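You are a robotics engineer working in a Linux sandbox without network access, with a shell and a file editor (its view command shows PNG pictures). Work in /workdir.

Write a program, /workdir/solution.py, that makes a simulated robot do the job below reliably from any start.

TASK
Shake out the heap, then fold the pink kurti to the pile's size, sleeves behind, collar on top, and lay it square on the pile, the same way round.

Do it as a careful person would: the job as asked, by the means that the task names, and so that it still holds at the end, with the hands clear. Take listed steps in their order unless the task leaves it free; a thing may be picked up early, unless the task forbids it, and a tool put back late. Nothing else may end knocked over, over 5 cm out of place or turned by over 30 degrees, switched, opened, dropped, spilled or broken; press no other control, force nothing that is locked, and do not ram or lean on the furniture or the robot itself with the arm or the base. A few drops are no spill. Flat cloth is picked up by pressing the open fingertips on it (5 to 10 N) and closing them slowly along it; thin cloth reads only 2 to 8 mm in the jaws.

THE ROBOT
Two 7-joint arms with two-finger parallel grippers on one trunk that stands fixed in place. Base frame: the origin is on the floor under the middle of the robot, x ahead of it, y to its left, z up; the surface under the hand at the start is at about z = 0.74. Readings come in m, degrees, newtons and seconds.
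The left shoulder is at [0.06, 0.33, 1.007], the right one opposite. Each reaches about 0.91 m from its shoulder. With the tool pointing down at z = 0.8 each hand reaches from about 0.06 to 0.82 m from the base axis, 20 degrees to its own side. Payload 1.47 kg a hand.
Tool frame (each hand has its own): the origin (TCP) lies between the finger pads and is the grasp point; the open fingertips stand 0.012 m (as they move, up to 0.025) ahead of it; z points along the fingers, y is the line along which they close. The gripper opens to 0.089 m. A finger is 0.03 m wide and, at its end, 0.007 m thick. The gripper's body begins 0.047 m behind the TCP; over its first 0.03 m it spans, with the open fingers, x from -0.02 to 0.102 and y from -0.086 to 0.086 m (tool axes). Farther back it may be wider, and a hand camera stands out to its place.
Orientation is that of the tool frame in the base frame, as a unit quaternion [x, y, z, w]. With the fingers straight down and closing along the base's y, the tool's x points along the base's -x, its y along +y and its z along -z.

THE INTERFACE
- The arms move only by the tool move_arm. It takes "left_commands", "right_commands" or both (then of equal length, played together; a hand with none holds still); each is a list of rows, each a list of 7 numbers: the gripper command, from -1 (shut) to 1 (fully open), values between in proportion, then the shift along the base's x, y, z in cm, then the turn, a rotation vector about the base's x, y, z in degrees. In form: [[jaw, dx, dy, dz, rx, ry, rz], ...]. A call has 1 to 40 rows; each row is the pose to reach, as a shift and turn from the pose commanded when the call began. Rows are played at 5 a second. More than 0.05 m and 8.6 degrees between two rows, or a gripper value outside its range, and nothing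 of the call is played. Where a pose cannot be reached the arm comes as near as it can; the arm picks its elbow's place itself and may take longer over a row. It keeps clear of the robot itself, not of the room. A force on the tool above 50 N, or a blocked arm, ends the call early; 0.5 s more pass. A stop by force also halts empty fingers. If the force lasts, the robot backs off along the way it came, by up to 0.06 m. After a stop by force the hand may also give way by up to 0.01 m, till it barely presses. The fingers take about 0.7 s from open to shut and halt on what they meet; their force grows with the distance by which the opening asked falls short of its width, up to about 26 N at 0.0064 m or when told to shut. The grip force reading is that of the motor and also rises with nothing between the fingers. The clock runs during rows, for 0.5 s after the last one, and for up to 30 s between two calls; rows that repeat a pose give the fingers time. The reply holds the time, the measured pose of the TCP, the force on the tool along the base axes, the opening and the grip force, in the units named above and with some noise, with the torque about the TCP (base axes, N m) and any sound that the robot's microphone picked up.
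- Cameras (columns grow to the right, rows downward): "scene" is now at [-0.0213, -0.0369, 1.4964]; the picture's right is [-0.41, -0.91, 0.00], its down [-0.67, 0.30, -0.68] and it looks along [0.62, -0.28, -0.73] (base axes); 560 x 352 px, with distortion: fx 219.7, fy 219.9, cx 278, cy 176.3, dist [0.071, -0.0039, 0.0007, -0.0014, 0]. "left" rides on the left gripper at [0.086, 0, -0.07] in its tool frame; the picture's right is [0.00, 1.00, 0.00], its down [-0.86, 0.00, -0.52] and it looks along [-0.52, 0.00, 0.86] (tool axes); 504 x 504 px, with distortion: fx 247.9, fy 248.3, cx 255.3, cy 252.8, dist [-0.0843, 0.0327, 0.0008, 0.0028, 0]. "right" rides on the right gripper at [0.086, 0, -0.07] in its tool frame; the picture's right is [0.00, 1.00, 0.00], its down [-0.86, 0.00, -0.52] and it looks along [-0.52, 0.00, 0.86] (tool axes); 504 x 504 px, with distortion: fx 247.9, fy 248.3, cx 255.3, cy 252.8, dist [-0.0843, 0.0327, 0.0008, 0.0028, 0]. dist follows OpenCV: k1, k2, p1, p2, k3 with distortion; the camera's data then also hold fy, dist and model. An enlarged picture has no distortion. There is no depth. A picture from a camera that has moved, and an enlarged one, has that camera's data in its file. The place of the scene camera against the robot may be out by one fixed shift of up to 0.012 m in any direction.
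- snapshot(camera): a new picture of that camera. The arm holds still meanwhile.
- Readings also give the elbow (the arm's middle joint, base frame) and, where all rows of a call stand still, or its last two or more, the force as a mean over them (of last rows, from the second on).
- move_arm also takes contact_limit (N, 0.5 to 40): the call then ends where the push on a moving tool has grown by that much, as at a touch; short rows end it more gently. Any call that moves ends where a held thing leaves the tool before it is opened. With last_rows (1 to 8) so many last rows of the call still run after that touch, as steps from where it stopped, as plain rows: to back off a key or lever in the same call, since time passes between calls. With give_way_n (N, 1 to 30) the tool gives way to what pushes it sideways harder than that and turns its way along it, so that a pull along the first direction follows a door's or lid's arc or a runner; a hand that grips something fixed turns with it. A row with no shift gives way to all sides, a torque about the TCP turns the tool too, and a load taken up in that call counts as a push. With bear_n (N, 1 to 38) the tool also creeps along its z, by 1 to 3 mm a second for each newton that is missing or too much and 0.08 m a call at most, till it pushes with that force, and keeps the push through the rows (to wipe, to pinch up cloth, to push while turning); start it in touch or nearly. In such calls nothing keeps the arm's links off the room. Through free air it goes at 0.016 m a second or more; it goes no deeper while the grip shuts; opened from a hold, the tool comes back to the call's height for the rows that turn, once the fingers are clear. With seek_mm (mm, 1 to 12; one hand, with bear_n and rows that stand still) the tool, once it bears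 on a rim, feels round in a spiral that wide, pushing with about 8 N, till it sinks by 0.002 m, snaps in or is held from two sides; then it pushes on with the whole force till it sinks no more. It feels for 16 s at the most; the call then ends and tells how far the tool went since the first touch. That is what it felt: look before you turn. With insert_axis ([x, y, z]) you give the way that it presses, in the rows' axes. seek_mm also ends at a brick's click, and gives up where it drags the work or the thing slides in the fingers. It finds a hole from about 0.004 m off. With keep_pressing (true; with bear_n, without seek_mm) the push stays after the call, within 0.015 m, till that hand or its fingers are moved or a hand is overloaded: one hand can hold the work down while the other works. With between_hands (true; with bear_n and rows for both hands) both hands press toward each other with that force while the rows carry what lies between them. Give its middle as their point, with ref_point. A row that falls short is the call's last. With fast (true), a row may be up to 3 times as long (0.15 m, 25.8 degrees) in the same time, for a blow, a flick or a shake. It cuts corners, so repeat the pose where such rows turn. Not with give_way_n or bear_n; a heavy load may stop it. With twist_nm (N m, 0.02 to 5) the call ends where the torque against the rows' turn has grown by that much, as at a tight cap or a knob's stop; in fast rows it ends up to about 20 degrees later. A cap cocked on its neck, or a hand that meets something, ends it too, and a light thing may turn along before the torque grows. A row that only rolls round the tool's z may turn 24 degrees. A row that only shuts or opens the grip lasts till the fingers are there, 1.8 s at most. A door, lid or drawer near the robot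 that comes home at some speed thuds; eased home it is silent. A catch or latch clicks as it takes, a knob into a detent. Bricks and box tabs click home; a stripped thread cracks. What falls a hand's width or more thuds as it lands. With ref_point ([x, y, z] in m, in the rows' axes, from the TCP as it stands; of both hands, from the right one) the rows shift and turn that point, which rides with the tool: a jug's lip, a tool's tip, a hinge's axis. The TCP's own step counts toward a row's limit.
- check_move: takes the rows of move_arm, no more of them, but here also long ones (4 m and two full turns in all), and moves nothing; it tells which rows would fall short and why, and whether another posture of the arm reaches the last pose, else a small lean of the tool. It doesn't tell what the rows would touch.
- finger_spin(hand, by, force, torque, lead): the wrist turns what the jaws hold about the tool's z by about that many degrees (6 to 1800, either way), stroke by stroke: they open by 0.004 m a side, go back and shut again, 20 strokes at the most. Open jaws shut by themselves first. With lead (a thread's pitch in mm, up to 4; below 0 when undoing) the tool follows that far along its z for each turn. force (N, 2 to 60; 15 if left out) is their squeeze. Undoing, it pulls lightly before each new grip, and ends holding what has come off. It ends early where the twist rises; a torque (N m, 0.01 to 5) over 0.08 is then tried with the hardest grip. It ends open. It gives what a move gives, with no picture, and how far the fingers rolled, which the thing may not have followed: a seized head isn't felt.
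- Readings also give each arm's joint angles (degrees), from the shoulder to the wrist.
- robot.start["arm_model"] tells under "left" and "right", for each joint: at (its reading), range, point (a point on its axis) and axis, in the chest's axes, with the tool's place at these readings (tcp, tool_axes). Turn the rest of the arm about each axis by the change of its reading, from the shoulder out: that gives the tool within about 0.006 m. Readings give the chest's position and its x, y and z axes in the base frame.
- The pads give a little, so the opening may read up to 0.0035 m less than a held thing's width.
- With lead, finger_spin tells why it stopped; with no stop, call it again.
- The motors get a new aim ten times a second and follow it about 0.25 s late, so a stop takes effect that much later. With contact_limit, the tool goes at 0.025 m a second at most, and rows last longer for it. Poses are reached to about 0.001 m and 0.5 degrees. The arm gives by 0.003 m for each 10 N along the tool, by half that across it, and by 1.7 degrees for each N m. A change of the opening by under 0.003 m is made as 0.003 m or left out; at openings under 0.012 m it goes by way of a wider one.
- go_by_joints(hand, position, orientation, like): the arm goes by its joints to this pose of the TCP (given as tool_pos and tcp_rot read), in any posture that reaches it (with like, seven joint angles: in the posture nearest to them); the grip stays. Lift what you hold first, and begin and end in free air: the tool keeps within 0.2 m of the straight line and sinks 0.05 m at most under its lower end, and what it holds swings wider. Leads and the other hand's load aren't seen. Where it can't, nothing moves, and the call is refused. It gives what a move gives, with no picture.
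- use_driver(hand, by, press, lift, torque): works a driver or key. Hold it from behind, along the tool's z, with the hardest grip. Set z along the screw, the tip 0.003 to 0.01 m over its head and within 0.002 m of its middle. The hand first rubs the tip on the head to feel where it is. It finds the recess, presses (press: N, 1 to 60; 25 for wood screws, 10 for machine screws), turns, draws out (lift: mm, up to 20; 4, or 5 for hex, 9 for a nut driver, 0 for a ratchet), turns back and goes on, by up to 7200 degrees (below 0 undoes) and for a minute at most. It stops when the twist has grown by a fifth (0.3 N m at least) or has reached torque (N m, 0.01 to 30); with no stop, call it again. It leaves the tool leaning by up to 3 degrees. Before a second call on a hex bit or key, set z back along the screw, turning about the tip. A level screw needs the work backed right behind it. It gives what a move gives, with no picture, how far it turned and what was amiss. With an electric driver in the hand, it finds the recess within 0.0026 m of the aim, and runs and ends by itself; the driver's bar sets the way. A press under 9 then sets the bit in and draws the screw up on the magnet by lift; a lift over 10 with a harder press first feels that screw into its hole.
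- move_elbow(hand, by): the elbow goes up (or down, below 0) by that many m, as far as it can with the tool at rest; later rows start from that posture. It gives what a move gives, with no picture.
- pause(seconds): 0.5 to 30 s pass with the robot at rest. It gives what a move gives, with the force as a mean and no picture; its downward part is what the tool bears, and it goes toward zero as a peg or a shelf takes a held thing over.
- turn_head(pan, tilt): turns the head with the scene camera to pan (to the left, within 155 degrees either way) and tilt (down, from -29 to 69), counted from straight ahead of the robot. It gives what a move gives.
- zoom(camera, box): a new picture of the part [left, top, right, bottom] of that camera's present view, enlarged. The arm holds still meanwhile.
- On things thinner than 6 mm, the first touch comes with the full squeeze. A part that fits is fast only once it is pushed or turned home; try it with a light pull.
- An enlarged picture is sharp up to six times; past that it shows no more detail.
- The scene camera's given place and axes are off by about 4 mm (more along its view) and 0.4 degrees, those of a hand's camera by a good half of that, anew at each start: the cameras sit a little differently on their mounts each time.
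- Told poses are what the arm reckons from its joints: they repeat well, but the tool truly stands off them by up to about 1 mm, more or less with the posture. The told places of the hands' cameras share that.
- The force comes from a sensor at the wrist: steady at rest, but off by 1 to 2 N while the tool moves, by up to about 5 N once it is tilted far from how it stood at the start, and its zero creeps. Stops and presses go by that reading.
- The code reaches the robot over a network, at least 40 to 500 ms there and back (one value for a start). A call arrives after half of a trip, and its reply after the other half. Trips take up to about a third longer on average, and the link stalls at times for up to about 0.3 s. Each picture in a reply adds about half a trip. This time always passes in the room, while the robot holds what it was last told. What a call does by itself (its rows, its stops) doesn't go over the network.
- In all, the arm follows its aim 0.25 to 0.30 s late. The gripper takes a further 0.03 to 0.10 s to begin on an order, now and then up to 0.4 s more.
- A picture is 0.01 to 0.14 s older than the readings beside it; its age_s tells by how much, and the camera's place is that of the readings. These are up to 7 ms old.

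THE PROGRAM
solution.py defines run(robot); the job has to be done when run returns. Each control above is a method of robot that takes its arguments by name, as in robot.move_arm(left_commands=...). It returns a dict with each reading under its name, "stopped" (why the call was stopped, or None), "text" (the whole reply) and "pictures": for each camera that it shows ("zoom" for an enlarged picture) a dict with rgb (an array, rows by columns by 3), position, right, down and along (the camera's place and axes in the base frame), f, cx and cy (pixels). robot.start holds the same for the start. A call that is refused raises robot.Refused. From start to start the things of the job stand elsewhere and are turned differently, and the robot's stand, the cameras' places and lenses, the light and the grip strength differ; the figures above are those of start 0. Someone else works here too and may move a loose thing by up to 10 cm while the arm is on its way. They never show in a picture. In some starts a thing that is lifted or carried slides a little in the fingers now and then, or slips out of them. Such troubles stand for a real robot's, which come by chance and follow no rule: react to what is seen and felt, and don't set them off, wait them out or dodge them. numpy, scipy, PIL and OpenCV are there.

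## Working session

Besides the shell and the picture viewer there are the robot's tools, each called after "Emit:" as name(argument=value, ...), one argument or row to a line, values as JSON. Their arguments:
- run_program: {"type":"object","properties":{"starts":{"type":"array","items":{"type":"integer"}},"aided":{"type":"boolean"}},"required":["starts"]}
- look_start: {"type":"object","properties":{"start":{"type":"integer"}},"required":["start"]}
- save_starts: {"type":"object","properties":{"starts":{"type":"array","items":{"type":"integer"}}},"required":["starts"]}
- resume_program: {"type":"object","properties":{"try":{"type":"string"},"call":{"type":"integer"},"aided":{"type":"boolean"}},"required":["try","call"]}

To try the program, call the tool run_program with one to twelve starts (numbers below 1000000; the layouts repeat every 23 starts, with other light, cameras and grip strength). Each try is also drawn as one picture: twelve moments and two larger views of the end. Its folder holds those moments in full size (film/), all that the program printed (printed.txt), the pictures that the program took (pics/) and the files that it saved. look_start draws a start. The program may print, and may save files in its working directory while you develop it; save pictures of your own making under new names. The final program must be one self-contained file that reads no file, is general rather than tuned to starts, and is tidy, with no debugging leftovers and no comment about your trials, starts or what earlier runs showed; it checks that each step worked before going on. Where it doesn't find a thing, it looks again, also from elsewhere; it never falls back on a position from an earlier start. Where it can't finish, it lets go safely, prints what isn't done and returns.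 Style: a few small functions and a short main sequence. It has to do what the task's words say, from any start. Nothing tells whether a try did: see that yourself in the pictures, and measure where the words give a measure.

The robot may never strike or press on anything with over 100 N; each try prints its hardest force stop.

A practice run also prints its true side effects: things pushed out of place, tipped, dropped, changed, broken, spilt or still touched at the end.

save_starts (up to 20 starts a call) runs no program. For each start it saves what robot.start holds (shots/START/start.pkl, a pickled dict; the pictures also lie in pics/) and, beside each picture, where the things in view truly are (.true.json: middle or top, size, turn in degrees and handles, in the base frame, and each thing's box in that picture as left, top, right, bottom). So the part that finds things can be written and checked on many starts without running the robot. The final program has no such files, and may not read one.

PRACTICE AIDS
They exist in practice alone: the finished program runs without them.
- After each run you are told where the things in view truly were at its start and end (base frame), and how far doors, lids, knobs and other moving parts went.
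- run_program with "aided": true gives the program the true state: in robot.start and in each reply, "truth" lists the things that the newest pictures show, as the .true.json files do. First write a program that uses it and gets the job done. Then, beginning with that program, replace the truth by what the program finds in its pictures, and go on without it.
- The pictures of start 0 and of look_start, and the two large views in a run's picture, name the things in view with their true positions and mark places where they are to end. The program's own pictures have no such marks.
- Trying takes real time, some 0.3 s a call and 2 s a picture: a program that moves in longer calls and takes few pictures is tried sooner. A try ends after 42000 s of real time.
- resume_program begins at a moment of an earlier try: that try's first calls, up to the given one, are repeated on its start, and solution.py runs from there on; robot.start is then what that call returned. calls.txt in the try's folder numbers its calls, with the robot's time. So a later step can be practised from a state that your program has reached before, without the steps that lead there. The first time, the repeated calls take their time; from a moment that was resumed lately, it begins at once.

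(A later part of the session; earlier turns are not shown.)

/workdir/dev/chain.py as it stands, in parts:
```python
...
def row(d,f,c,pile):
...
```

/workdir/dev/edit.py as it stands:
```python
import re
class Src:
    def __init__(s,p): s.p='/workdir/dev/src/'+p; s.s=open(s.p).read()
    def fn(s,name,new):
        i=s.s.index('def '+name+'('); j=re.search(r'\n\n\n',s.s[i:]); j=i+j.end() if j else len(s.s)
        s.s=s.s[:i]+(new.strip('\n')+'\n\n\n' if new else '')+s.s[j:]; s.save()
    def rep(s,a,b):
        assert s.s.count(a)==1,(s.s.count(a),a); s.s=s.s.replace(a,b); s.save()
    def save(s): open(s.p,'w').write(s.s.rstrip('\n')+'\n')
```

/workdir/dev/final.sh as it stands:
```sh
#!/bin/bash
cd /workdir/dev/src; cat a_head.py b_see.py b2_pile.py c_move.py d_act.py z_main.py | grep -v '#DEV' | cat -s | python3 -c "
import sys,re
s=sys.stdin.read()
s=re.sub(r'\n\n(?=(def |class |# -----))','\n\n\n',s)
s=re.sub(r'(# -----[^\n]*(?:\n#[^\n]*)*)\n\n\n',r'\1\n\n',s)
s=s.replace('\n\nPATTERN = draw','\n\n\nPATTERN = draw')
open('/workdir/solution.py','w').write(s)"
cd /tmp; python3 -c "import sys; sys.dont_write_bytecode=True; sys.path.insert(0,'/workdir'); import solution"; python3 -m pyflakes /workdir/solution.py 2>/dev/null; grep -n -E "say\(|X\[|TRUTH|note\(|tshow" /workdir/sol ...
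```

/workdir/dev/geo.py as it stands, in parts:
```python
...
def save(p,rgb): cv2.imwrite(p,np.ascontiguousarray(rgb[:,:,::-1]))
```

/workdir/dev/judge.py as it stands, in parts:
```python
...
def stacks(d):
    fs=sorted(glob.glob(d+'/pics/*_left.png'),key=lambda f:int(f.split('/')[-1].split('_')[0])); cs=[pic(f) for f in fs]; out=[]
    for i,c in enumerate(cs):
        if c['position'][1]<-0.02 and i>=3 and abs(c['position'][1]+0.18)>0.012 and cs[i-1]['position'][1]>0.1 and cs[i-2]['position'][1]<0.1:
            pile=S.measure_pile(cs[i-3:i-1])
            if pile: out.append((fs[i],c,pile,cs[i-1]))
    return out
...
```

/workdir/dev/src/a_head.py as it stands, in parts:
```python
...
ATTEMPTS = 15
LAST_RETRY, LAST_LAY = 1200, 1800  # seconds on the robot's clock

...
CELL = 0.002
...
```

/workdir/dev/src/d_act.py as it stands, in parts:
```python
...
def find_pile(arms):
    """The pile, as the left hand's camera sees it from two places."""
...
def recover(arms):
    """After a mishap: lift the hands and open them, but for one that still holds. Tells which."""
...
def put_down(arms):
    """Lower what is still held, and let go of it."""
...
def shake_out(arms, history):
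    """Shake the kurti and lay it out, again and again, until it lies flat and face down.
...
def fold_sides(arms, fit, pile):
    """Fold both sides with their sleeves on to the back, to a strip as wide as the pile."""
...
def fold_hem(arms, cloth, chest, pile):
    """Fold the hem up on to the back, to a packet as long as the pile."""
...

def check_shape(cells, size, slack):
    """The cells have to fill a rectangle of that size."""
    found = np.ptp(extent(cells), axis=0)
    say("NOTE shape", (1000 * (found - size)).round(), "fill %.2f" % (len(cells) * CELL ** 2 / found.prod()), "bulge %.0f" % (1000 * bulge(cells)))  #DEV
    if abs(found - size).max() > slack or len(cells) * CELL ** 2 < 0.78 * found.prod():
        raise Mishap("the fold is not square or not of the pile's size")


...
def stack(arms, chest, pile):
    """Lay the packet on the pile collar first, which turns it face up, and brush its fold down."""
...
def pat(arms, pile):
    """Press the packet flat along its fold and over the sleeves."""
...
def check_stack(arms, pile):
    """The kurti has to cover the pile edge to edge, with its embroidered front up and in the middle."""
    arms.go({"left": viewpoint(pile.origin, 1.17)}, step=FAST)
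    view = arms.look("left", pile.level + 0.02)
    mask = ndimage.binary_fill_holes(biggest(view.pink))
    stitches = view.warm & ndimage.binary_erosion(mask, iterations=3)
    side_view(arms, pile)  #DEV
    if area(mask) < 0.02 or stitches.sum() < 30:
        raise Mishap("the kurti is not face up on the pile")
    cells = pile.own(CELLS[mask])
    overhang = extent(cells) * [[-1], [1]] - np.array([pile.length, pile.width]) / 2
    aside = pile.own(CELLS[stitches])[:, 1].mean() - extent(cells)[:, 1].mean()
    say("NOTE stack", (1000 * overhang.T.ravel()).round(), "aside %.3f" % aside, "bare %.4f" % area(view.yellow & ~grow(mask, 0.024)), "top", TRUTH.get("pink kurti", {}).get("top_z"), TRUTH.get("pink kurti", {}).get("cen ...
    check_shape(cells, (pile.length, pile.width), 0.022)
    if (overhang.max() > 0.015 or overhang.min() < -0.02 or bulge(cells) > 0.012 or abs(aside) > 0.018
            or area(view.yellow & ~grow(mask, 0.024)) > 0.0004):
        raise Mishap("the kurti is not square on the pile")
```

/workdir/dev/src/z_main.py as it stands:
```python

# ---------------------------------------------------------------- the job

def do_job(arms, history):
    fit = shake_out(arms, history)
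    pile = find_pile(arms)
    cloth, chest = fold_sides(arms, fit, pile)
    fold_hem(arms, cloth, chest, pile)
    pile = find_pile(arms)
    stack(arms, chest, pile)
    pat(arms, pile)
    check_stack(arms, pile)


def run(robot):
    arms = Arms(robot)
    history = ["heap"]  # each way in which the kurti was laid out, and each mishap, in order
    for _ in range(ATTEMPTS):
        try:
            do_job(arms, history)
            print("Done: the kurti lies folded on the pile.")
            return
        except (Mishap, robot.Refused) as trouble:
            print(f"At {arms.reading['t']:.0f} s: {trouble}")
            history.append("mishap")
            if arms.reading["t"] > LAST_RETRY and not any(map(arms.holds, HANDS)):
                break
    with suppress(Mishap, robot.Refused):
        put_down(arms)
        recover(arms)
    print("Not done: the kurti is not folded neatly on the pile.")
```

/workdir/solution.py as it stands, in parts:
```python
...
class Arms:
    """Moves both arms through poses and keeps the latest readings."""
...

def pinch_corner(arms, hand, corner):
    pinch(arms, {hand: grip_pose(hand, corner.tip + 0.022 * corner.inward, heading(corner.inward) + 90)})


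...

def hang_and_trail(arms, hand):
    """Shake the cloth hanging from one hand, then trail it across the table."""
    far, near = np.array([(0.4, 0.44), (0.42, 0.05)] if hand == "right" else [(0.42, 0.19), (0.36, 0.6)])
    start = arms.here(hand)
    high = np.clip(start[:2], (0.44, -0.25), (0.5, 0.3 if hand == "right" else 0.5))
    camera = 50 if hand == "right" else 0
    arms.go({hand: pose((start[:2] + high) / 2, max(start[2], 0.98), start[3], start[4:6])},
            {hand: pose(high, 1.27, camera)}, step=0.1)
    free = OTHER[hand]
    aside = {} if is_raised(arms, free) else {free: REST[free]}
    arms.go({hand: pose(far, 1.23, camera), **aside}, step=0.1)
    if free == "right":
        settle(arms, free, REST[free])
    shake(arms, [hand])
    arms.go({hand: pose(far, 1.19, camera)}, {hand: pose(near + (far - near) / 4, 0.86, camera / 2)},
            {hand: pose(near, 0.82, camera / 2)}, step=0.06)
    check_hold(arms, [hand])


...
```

```bash
cd /workdir; cp dev/final_v3.py solution.py; for d in runs/027_*; do echo "== $d"; grep -v '^   !' $d/log.txt | sed 's/hang_and_trail/hang/; s/pinch_corner/pc/; s/lay_by_//; s/ left/L/; s/ right/R/' | tr '\n' ';'; echo; grep '^   !' $d/log.txt | cut -c1-330 | uniq | head -6; done; python3 dev/judge.py 027 | sed 's/np.float64//g'
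```

```text
== runs/027_start144
0 search;3 pick_up;21 cornersR;21 hangR;34 pcL;68 hem;111 fold_sides;302 check_stack;305 recover;319 search;326 pick_up;339 cornersL;339 hangL;353 pcR;371 hangR;383 pcL;415 tips;458 pcL;468 cornersL;468 hangL;483 pcR;500 hangR;512 pcL;547 tips;588 pcL;598 cornersL;598 hangL;612 pcR;630 hangR;643 pcL;680 tips;718 hem;751 pcL;761 cornersL;761 hangL;776 pcR;812 hem;856 fold_sides;1054 check_stack;
   ! (forced) ['new', 'new', 'fail'] {'left': ([0.39, -0.1, 1.17, -0.23, 11.82, 0.09, 0.09], [43.4, 12.8, 17.1, 68.4, -14.0, 93.3, 58.1]), 'right': ([0.37, -0.33, 1.51, -0.13, 49.9, -0.29, 0.09], [0.4, -25.4, 0.2, 61.2, -0.5, 94.3, 0.3])}
== runs/027_start145
0 search;4 pick_up;19 cornersR;19 hangR;31 pcL;65 hem;103 fold_sides;266 check_stack;267 recover;282 search;285 pick_up;301 cornersL;301 hangL;315 pcR;331 hangR;342 pcL;374 tips;403 hem;438 fold_sides;606 check_stack;608 recover;619 search;624 pick_up;640 cornersL;640 hangL;654 pcR;667 hangR;678 pcL;704 tips;736 hem;774 fold_sides;942 check_stack;945 recover;956 search;960 pick_up;971 cornersL;971 hangL;986 pcR;999 hangR;1009 pcL;1037 tips;1069 hem;1109 fold_sides;1274 check_stack;
   ! the fold is not square or not of the pile's size ['new', 'new', 'check_stack', 'check_shape'] {'left': ([0.36, -0.1, 1.17, 0.23, 11.71, 0.14, 0.09], [34.6, 8.1, 29.3, 74.9, -14.5, 92.7, 62.3]), 'right': ([0.36, -0.33, 1.51, 0.13, 50.05, 0.06, 0.09], [0.4, -25.5, -0.3, 61.1, -0.2, 94.5, -0.1])}
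   ! (forced) ['new', 'new', 'fail'] {'left': ([0.36, -0.1, 1.17, 0.23, 12.05, -0.21, 0.09], [35.0, 8.1, 28.7, 75.1, -14.5, 92.1, 62.3]), 'right': ([0.36, -0.33, 1.51, 0.13, 49.8, 0.05, 0.09], [0.2, -25.1, -0.3, 60.3, 0.1, 94.9, -0.3])}
   ! the kurti is not square on the pile ['new', 'new', 'check_stack'] {'left': ([0.36, -0.1, 1.17, 0.12, 12.06, -0.22, 0.09], [38.1, 7.7, 25.3, 74.9, -13.9, 92.3, 62.0]), 'right': ([0.37, -0.33, 1.51, 0.13, 50.16, 0.17, 0.09], [0.1, -25.8, 0.1, 61.9, 0.0, 93.8, 0.0])}
== runs/027_start146
0 search;3 pick_up;16 cornersR;16 hangR;28 pcL;60 hem;97 fold_sides;262 check_stack;263 recover;274 search;277 pick_up;294 cornersL;294 hangL;306 pcR;319 hangR;331 pcL;358 tips;387 hem;426 fold_sides;586 check_stack;588 recover;600 search;604 pick_up;620 cornersL;620 hangL;634 pcL;646 hangL;659 pcR;675 hangR;686 pcL;718 tips;751 pcL;760 cornersL;760 hangL;772 pcR;784 hangR;794 pcL;823 tips;851 hem;884 pcL;897 cornersL;897 hangL;911 pcR;942 tips;972 pcL;986 cornersL;986 hangL;997 pcR;1014 hangR;1024 pcL;1051 tips;1086 hem;1118 pcL;1131 cornersL;1131 hangL;1143 pcR;1172 hem;1197 tips;1230 hem;1270 fold_sides;1428 check_stack;1430 put_down;1430 recover;
   ! the kurti is not square on the pile ['new', 'new', 'check_stack'] {'left': ([0.38, -0.1, 1.17, -0.23, 12.06, 0.09, 0.09], [30.8, 11.6, 33.7, 71.5, -17.3, 93.2, 61.7]), 'right': ([0.37, -0.33, 1.51, -0.25, 50.05, 0.01, 0.09], [0.7, -25.7, 0.1, 61.5, -0.6, 94.2, 0.7])}
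   ! the kurti is not square on the pile ['new', 'new', 'check_stack'] {'left': ([0.37, -0.11, 1.17, 0.23, 11.93, -0.09, 0.09], [37.3, 11.1, 27.2, 71.2, -15.7, 93.3, 62.4]), 'right': ([0.36, -0.33, 1.51, 0.0, 49.8, -0.12, 0.09], [0.2, -25.3, 0.0, 60.7, -0.3, 94.9, 0.1])}
   ! (forced) ['new', 'new', 'fail'] {'left': ([0.36, -0.11, 1.17, -0.12, 12.06, -0.01, 0.09], [32.2, 11.4, 35.0, 71.4, -17.6, 94.1, 64.2]), 'right': ([0.36, -0.33, 1.51, 0.0, 50.05, -0.12, 0.09], [-0.4, -25.6, 0.3, 61.2, 0.0, 94.3, -0.1])}
== runs/027_start147
0 search;4 pick_up;20 cornersR;20 hangR;32 pcL;66 hem;106 fold_sides;231 recover;233 cornersL;233 hangL;246 pcR;259 hangR;270 pcL;300 tips;333 hem;373 fold_sides;540 check_stack;
== runs/027_start148
0 search;4 pick_up;21 cornersR;21 hangR;34 pcL;69 hem;114 fold_sides;235 recover;241 cornersR;241 hangR;253 pcL;270 hangL;283 pcR;321 tips;360 pcL;374 cornersL;374 hangL;389 pcR;407 hangR;418 pcL;457 hem;488 pcL;502 cornersL;502 hangL;517 pcR;552 hem;599 fold_sides;786 check_stack;
== runs/027_start149
0 search;4 pick_up;19 cornersR;19 hangR;31 pcL;63 tips;96 hem;136 fold_sides;246 recover;258 pcL;266 cornersL;266 hangL;278 pcR;295 hangR;305 pcL;341 pcL;355 cornersL;355 hangL;369 pcR;402 tips;434 hem;460 hem;499 fold_sides;670 check_stack;672 recover;683 search;687 pick_up;699 cornersL;699 hangL;713 pcL;722 hangL;736 pcR;753 hangR;764 pcL;790 tips;826 pcL;840 cornersL;840 hangL;853 pcR;864 hangR;875 pcL;903 tips;938 pcL;947 cornersL;947 hangL;959 pcR;976 hangR;986 pcL;1020 tips;1053 tips;1084 hem;1124 fold_sides;1289 check_stack;
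   ! the kurti is not square on the pile ['new', 'check_stack'] {'left': ([0.34, -0.14, 1.17, 0.0, 11.59, -0.34, 0.09], [49.4, 14.1, 19.6, 66.0, -15.4, 95.7, 66.0]), 'right': ([0.37, -0.33, 1.51, 0.25, 49.9, 0.35, 0.09], [0.9, -25.5, -0.2, 61.5, -0.4, 94.1, 0.2])}
== runs/027_start150
0 search;3 pick_up;20 recover;30 search;35 pick_up;47 cornersL;47 hangL;61 pcL;69 hangL;82 pcR;95 hangR;105 pcL;133 tips;159 hem;201 fold_sides;366 check_stack;
   ! the cloth is not in the fingers ['new', 'new', 'over_pile', 'act', 'check_hold'] {'left': ([0.3, 0.66, 0.98, 19.92, -0.13, 0.09, 0.09], [-26.6, -14.1, -25.1, 126.1, -6.6, 66.9, -28.5]), 'right': ([0.44, -0.1, 1.15, 50.41, -0.61, 0.22, 0.03], [21.6, -3.5, 8.9, 87.1, 1.1, 96.8, -19.8])}
== runs/027_start151
0 search;3 pick_up;19 cornersR;19 hangR;31 pcL;53 recover;57 cornersR;57 hangR;66 pcL;98 hem;130 fold_sides;294 check_stack;
   ! the cloth is not in the fingers ['new', 'lay_by_corners', 'lay_out', 'new', 'act', 'check_hold'] {'left': ([0.44, 0.57, 1.12, 81.08, 0.31, -0.19, 0.03], [-26.1, -3.8, -5.6, 91.9, -0.1, 91.7, 49.3]), 'right': ([0.4, 0.14, 1.12, 16.34, 3.4, 4.54, 0.0], [75.0, 21.2, -29.3, 64.0, 10.7, 91.5, 32.3])}
== runs/027_start152
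0 search;4 pick_up;22 cornersR;22 hangR;35 pcL;67 hem;107 fold_sides;188 recover;204 pcL;217 cornersL;217 hangL;230 pcR;250 hangR;262 pcL;293 tips;328 pcL;342 cornersL;342 hangL;358 pcR;376 hangR;388 pcL;418 tips;449 tips;479 hem;505 hem;534 hem;562 tips;590 hem;634 fold_sides;820 check_stack;
   ! (forced) ['new', 'new', 'fail'] {'left': ([0.39, 0.32, 1.22, -0.23, 12.06, -0.25, 0.09], [3.2, -30.6, -0.8, 104.3, -0.7, 94.2, 2.2]), 'right': ([0.36, -0.33, 1.51, 0.0, 49.9, -0.12, 0.09], [0.2, -25.3, 0.0, 60.6, -0.3, 94.8, 0.1])}
== runs/027_start153
0 search;4 pick_up;21 cornersR;21 hangR;32 pcL;66 hem;110 fold_sides;207 recover;222 pcL;230 cornersL;230 hangL;244 pcR;257 hangR;269 pcL;301 tips;343 pcL;356 cornersL;356 hangL;369 pcR;387 hangR;399 pcL;433 hem;477 fold_sides;657 check_stack;659 recover;671 search;676 pick_up;692 cornersL;692 hangL;707 pcR;721 hangR;732 pcL;766 tips;804 pcL;813 cornersL;813 hangL;828 pcR;845 hangR;856 pcL;890 tips;923 pcL;932 cornersL;932 hangL;946 pcR;964 hangR;975 pcL;1006 tips;1045 hem;1082 pcL;1095 cornersL;1095 hangL;1110 pcR;1143 tips;1179 pcL;1187 cornersL;1187 hangL;1200 pcR;1217 hangR;1228 pcL;1263 hem;1299 pcL;1312 cornersL;1312 hangL;1324 pcR;1358 tips;1389 hem;1420 tips;1455 hem;1494 fold_sides;1672 check_stack;
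   ! the kurti is not square on the pile ['new', 'check_stack'] {'left': ([0.37, -0.09, 1.17, -0.35, 12.05, 0.19, 0.09], [41.1, 7.8, 20.7, 74.7, -13.4, 92.3, 60.0]), 'right': ([0.37, -0.33, 1.51, 0.25, 50.05, 0.11, 0.09], [0.6, -25.5, -0.1, 61.4, -0.3, 94.1, 0.1])}
== runs/027_start154
0 search;4 pick_up;22 cornersR;22 hangR;35 pcL;59 recover;60 cornersL;60 hangL;72 put_down;92 recover;98 search;105 pick_up;118 cornersL;118 hangL;135 pcL;149 hangL;162 pcR;181 hangR;192 pcL;221 tips;259 hem;296 pcL;306 cornersL;306 hangL;319 pcR;352 tips;389 hem;433 fold_sides;613 check_stack;
   ! (forced) ['new', 'lay_by_corners', 'lay_out', 'new', 'fail'] {'left': ([0.44, 0.57, 1.12, 70.88, 0.09, 0.07, 0.0], [-29.4, -3.5, -2.5, 91.6, -0.1, 91.9, 39.0]), 'right': ([0.4, 0.14, 1.12, 13.91, 2.87, 3.01, 0.0], [70.5, 22.5, -23.7, 60.7, 8.7, 94.3, 35.8])}
   ! (forced) ['new', 'hang_and_trail', 'new', 'fail'] {'left': ([0.42, 0.19, 1.23, -0.34, 0.34, -0.12, 0.0], [-9.9, -7.6, 26.6, 74.9, 3.7, 111.6, 17.7]), 'right': ([0.45, -0.02, 1.0, 0.0, 0.11, 0.11, 0.09], [8.8, 4.6, 31.0, 104.7, -2.5, 71.2, 40.5])}
   ! (forced) ['new', 'lay_by_corners', 'take_far_corner', 'new', 'hang_and_trail', 'new', 'fail'] {'left': ([0.42, 0.19, 1.23, -0.34, 0.34, -0.12, 0.0], [-9.9, -7.6, 26.6, 74.9, 3.7, 111.6, 17.7]), 'right': ([0.45, -0.02, 1.0, 0.0, 0.11, 0.11, 0.09], [8.8, 4.6, 31.0, 104.7, -2.5, 71.2, 40.5])}
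== runs/027_start155
0 search;4 pick_up;20 cornersR;20 hangR;27 recover;31 cornersR;31 hangR;37 put_down;57 recover;65 search;72 pick_up;84 cornersL;84 hangL;98 pcR;121 hangR;133 pcL;166 tips;200 hem;230 hem;273 fold_sides;467 check_stack;469 recover;480 search;485 pick_up;503 cornersL;503 hangL;517 pcR;530 hangR;543 pcL;572 tips;609 tips;624 recover;627 cornersL;627 hangL;640 pcR;659 hangR;670 pcL;705 tips;733 hem;775 fold_sides;969 check_stack;
   ! (forced) ['new', 'hang_and_trail', 'new', 'fail'] {'left': ([0.3, 0.66, 0.98, 20.04, 0.07, 0.25, 0.09], [-30.8, -13.9, -21.3, 126.3, -5.5, 66.6, -29.3]), 'right': ([0.4, 0.44, 1.25, 49.52, 29.46, 65.64, 0.0], [75.7, 34.9, -14.0, 61.5, 18.7, 12.7, 5.1])}
   ! (forced) ['new', 'lay_by_corners', 'take_far_corner', 'new', 'hang_and_trail', 'new', 'fail'] {'left': ([0.3, 0.66, 0.98, 20.04, 0.07, 0.25, 0.09], [-30.8, -13.9, -21.3, 126.3, -5.5, 66.6, -29.3]), 'right': ([0.4, 0.44, 1.25, 49.52, 29.46, 65.64, 0.0], [75.7, 34.9, -14.0, 61.5, 18.7, 12.7, 5.1])}
   ! (forced) ['new', 'hang_and_trail', 'new', 'fail'] {'left': ([0.3, 0.66, 0.98, 20.04, -0.07, -0.25, 0.09], [-26.6, -13.7, -25.2, 125.7, -6.2, 67.2, -28.7]), 'right': ([0.4, 0.44, 1.25, 49.9, 29.38, 65.83, 0.0], [73.4, 35.0, -10.4, 61.5, 14.0, 12.1, 7.6])}
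   ! (forced) ['new', 'lay_by_corners', 'take_far_corner', 'new', 'hang_and_trail', 'new', 'fail'] {'left': ([0.3, 0.66, 0.98, 20.04, -0.07, -0.25, 0.09], [-26.6, -13.7, -25.2, 125.7, -6.2, 67.2, -28.7]), 'right': ([0.4, 0.44, 1.25, 49.9, 29.38, 65.83, 0.0], [73.4, 35.0, -10.4, 61.5, 14.0, 12.1, 7.6])}
   ! the kurti is not square on the pile ['new', 'check_stack'] {'left': ([0.32, -0.12, 1.17, -0.23, 12.17, -0.25, 0.09], [48.1, 8.5, 19.9, 73.8, -14.1, 93.1, 66.1]), 'right': ([0.36, -0.33, 1.51, 0.13, 50.16, 0.17, 0.09], [1.2, -25.6, -0.4, 61.1, -0.6, 94.3, 0.4])}
   ! the cloth is not in the fingers ['new', 'lay_by_tips', 'pinch_pair', 'pinch', 'check_hold'] {'left': ([0.32, 0.52, 0.75, -43.07, 0.32, -0.13, 0.0], [-15.7, -2.7, -20.8, 159.9, -1.8, 22.5, -77.8]), 'right': ([0.61, 0.3, 0.75, 74.63, 11.68, 43.03, 0.0], [20.4, 81.4, 49.0, 55.9, -36.0, 20.0, -26.6])}
144:157 {'over': [0, 6, -1, 1], 'size': [6, 0], 'fill': (0.91), 'bulge': 4, 'aside': 1, 'bare': (0.0)} pile [ 0.462 -0.101] 0 0.228 0.188 0.771
144:466 {'over': [6, 2, 1, 1], 'size': [9, 2], 'fill': (0.91), 'bulge': 4, 'aside': -4, 'bare': (0.0)} pile [ 0.462 -0.101] 0 0.227 0.188 0.772
145:155 {'over': [11, 3, 13, 11], 'size': [13, 23], 'fill': (0.85), 'bulge': 19, 'aside': -4, 'bare': (0.0)} pile [ 0.426 -0.098] 29 0.227 0.19 0.771
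145:329 {'over': [3, 8, 4, -2], 'size': [11, 3], 'fill': (0.91), 'bulge': 9, 'aside': -2, 'bare': (0.0)} pile [ 0.428 -0.099] 30 0.229 0.191 0.77
145:495 {'over': [-1, 6, 5, 1], 'size': [5, 7], 'fill': (0.88), 'bulge': 12, 'aside': 2, 'bare': (0.0)} pile [ 0.426 -0.098] 29 0.229 0.191 0.766
145:657 {'over': [6, 7, -3, -3], 'size': [13, -6], 'fill': (0.91), 'bulge': 5, 'aside': -4, 'bare': (0.0)} pile [ 0.427 -0.099] 29 0.229 0.191 0.77
146:158 {'over': [17, -1, 3, 15], 'size': [16, 18], 'fill': (0.88), 'bulge': 12, 'aside': -3, 'bare': (0.4)} pile [ 0.447 -0.102] 28 0.228 0.19 0.764
146:330 {'over': [15, 0, -3, 3], 'size': [15, 0], 'fill': (0.92), 'bulge': 3, 'aside': -3, 'bare': (0.1)} pile [ 0.437 -0.107] 29 0.229 0.19 0.762
146:711 {'over': [5, 3, 0, 4], 'size': [8, 4], 'fill': (0.92), 'bulge': 8, 'aside': 0, 'bare': (0.0)} pile [ 0.428 -0.11 ] 29 0.229 0.19 0.763
147:289 {'over': [-2, 10, 2, 5], 'size': [7, 7], 'fill': (0.9), 'bulge': 7, 'aside': -3, 'bare': (0.0)} pile [ 0.39  -0.096] -1 0.227 0.189 0.775
148:365 {'over': [2, 7, 2, 8], 'size': [8, 10], 'fill': (0.91), 'bulge': 7, 'aside': -6, 'bare': (0.0)} pile [ 0.432 -0.092] -18 0.228 0.19 0.767
149:348 {'over': [4, 16, -6, 14], 'size': [19, 8], 'fill': (0.86), 'bulge': 14, 'aside': 6, 'bare': (0.0)} pile [ 0.405 -0.138] -9 0.226 0.188 0.772
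149:634 {'over': [-8, 13, 2, 1], 'size': [5, 2], 'fill': (0.92), 'bulge': 8, 'aside': 3, 'bare': (0.0)} pile [ 0.405 -0.138] -9 0.226 0.188 0.771
150:214 {'over': [6, 7, 4, -3], 'size': [13, 1], 'fill': (0.85), 'bulge': 11, 'aside': -4, 'bare': (0.0)} pile [ 0.417 -0.137] 14 0.229 0.19 0.771
151:174 {'over': [-4, 4, 0, 2], 'size': [0, 2], 'fill': (0.92), 'bulge': 6, 'aside': 0, 'bare': (0.0)} pile [ 0.446 -0.089] 8 0.227 0.19 0.771
152:382 {'over': [-13, 13, 1, 3], 'size': [0, 3], 'fill': (0.92), 'bulge': 5, 'aside': -6, 'bare': (0.0)} pile [ 0.437 -0.112] -13 0.228 0.188 0.772
153:321 {'over': [4, 9, 14, 3], 'size': [13, 18], 'fill': (0.87), 'bulge': 14, 'aside': 6, 'bare': (0.0)} pile [ 0.436 -0.094] 11 0.228 0.19 0.769
153:739 {'over': [0, 6, -6, 4], 'size': [6, -2], 'fill': (0.9), 'bulge': 5, 'aside': -4, 'bare': (0.0)} pile [ 0.435 -0.093] 10 0.227 0.19 0.769
154:286 {'over': [7, -4, -9, -1], 'size': [2, -10], 'fill': (0.91), 'bulge': 4, 'aside': -16, 'bare': (0.0)} pile [ 0.408 -0.056] -24 0.229 0.189 0.776
155:232 {'over': [2, 4, 14, 2], 'size': [6, 16], 'fill': (0.85), 'bulge': 17, 'aside': 3, 'bare': (0.0)} pile [ 0.392 -0.122] -17 0.23 0.187 0.779
155:451 {'over': [1, 11, 10, 11], 'size': [12, 21], 'fill': (0.88), 'bulge': 10, 'aside': 4, 'bare': (0.0)} pile [ 0.392 -0.122] -17 0.23 0.187 0.778
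```

View /workdir/viz/a.png

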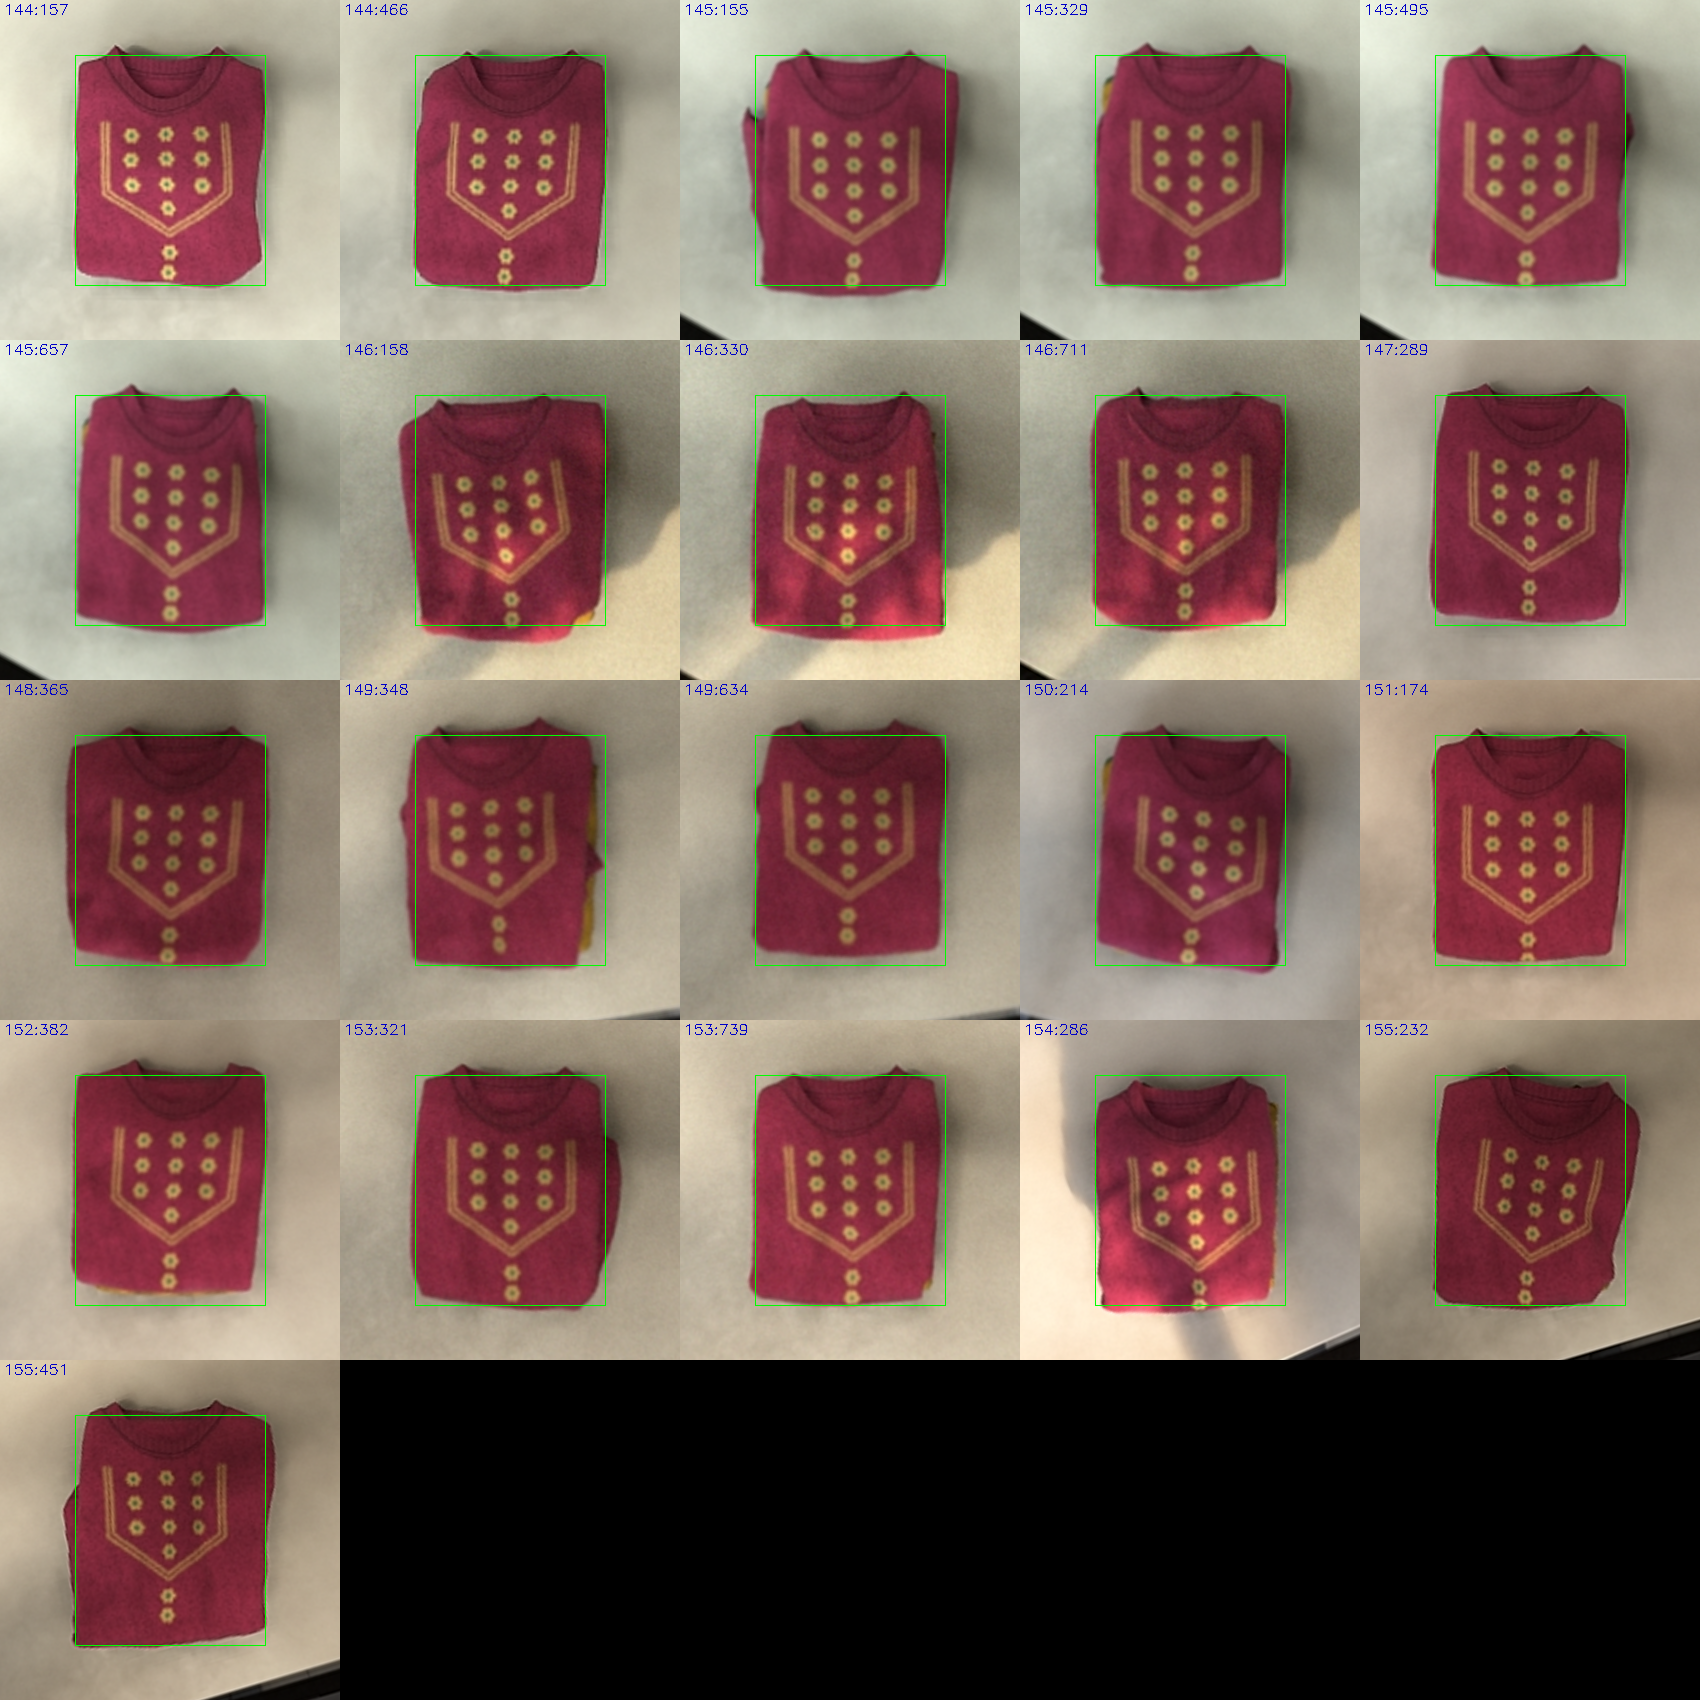

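```bash
cd /workdir; cat > dev/chain2.py <<'E'
import sys; sys.path.insert(0,'/workdir/dev')
from chain import *
ims=[]
for a in sys.argv[1:]:
    run,s,n=a.split(':'); d=f'runs/{run}_start{s}'
    for f,c,pile,_ in stacks(d):
        if f.split('/')[-1][:3]==n: ims.append(row(d,f,c,pile))
geo.save('viz/b.png',np.hstack(ims))
E
python3 dev/chain2.py 027:145:155 027:149:348 027:153:321 027:155:232 027:155:451 026:119:171 026:119:342 027:150:214
```

```text
(no output)
```

View /workdir/viz/b.png

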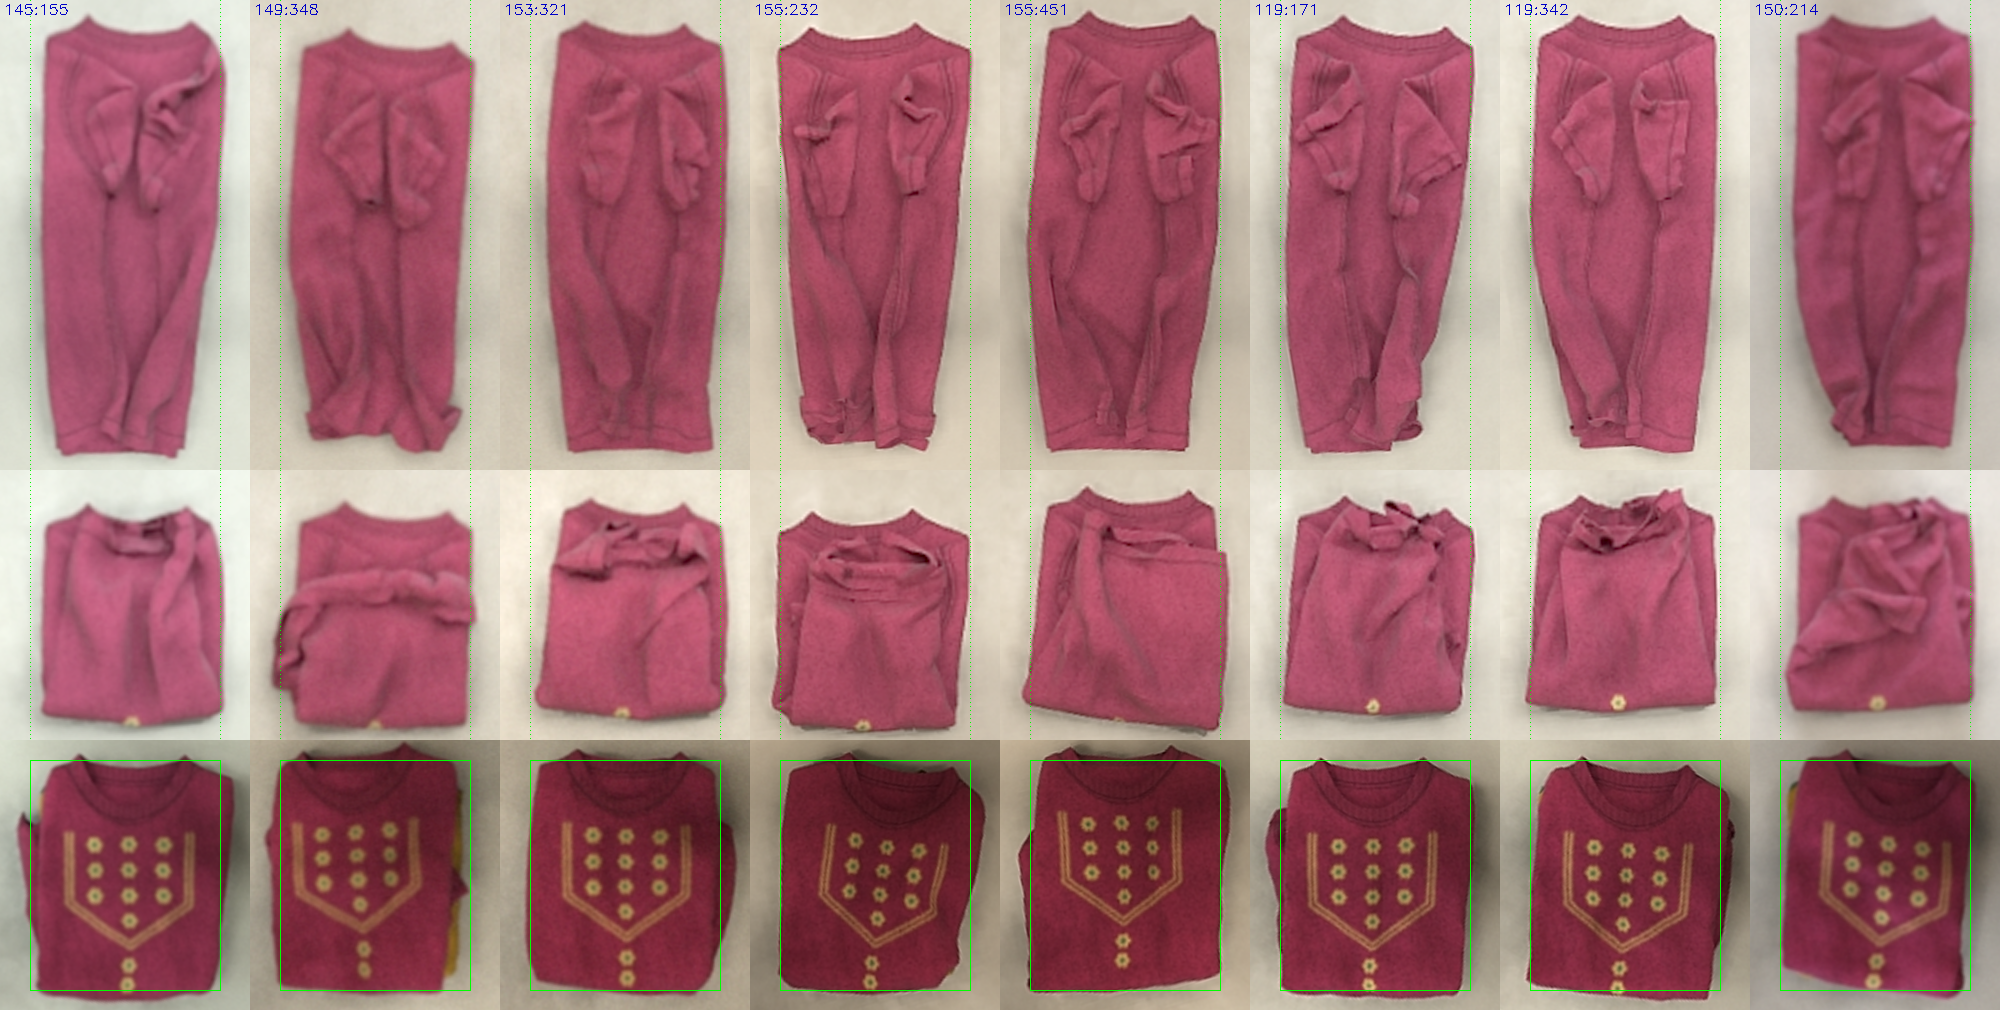

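```bash
cd /workdir/dev; python3 - <<'E'
from edit import Src
a=Src('a_head.py')
a.rep('LAST_RETRY, LAST_LAY = 1200, 1800  # seconds on the robot\'s clock','''LAST_RESTACK = 1200  # seconds; after this a kurti that lies on the pile is left there
LAST_LAY = 2400  # seconds; after this the kurti is not laid out again''')
d=Src('d_act.py')
d.rep('def check_shape(cells, size, slack):','def check_shape(cells, size, slack, fill=0.78):')
d.rep('len(cells) * CELL ** 2 < 0.78 * found.prod()','len(cells) * CELL ** 2 < fill * found.prod()')
d.rep('check_shape(cells, (pile.length, pile.width), 0.022)','check_shape(cells, (pile.length, pile.width), 0.02, fill=0.86)')
open('/workdir/dev/src/z_main.py','w').write('''

# ---------------------------------------------------------------- the job

def do_job(arms, history):
    fit = shake_out(arms, history)
    pile = find_pile(arms)
    cloth, chest = fold_sides(arms, fit, pile)
    fold_hem(arms, cloth, chest, pile)
    pile = find_pile(arms)
    stack(arms, chest, pile)
    history.append("stacked")
    pat(arms, pile)
    check_stack(arms, pile)


def run(robot):
    arms = Arms(robot)
    history = ["heap"]  # how the kurti has been laid so far, and the mishaps between
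    for _ in range(ATTEMPTS):
        try:
            do_job(arms, history)
            print("Done: the kurti lies folded on the pile.")
            return
        except (Mishap, robot.Refused) as trouble:
            print(f"At {arms.reading['t']:.0f} s: {trouble}")
            if arms.reading["t"] > (LAST_RESTACK if history[-1] == "stacked" else LAST_LAY):
                break
            history.append("mishap")
    with suppress(Mishap, robot.Refused):
        put_down(arms)
        recover(arms)
    print("Not done: the kurti is not folded neatly on the pile.")
''')
E
./final.sh; cd /workdir; cp solution.py dev/final_v4.py; diff dev/final_v3.py solution.py; awk 'length>110' solution.py; grep -n -i -E "open\(|truth|import os|start[ _][0-9]|earlier|trial" solution.py; python3 - <<'E'
import ast,re
s=open('/workdir/solution.py').read(); t=ast.parse(s)
names=[n.name for n in ast.walk(t) if isinstance(n,(ast.FunctionDef,ast.ClassDef))]+[x.id for n in t.body if isinstance(n,ast.Assign) for x in ast.walk(n.targets[0]) if isinstance(x,ast.Name)]
print('unused',[n for n in names if len(re.findall(r'\b'+n+r'\b',s))<2]); print('longest',sorted([(n.end_lineno-n.lineno+1,n.name) for n in ast.walk(t) if isinstance(n,ast.FunctionDef)])[-4:])
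E
timeout 900 python3 dev/mock.py 2 2>&1 | grep -v -E "WALL|REACH|grep" | tail -4; md5sum solution.py
```

```text
903 /workdir/solution.py
17c17,18
< LAST_RETRY, LAST_LAY = 1200, 1800  # seconds on the robot's clock
---
> LAST_RESTACK = 1200  # seconds; after this a kurti that lies on the pile is left there
> LAST_LAY = 2400  # seconds; after this the kurti is not laid out again
786c787
< def check_shape(cells, size, slack):
---
> def check_shape(cells, size, slack, fill=0.78):
789c790
<     if abs(found - size).max() > slack or len(cells) * CELL ** 2 < 0.78 * found.prod():
---
>     if abs(found - size).max() > slack or len(cells) * CELL ** 2 < fill * found.prod():
866c867
<     check_shape(cells, (pile.length, pile.width), 0.022)
---
>     check_shape(cells, (pile.length, pile.width), 0.02, fill=0.86)
880a882
>     history.append("stacked")
887c889
<     history = ["heap"]  # each way in which the kurti was laid out, and each mishap, in order
---
>     history = ["heap"]  # how the kurti has been laid so far, and the mishaps between
895,896c897
<             history.append("mishap")
<             if arms.reading["t"] > LAST_RETRY and not any(map(arms.holds, HANDS)):
---
>             if arms.reading["t"] > (LAST_RESTACK if history[-1] == "stacked" else LAST_LAY):
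897a899
>             history.append("mishap")
unused ['__init__']
longest [(21, 'fit_pattern'), (21, 'lay_again'), (22, 'top_view'), (23, 'shake_out')]
At 1133 s: the kurti is not face up on the pile
At 1284 s: the kurti is not face up on the pile
Not done: the kurti is not folded neatly on the pile.
variant 2 t 1292
7e447d8b1781f2095f0608149586350f  solution.py
```

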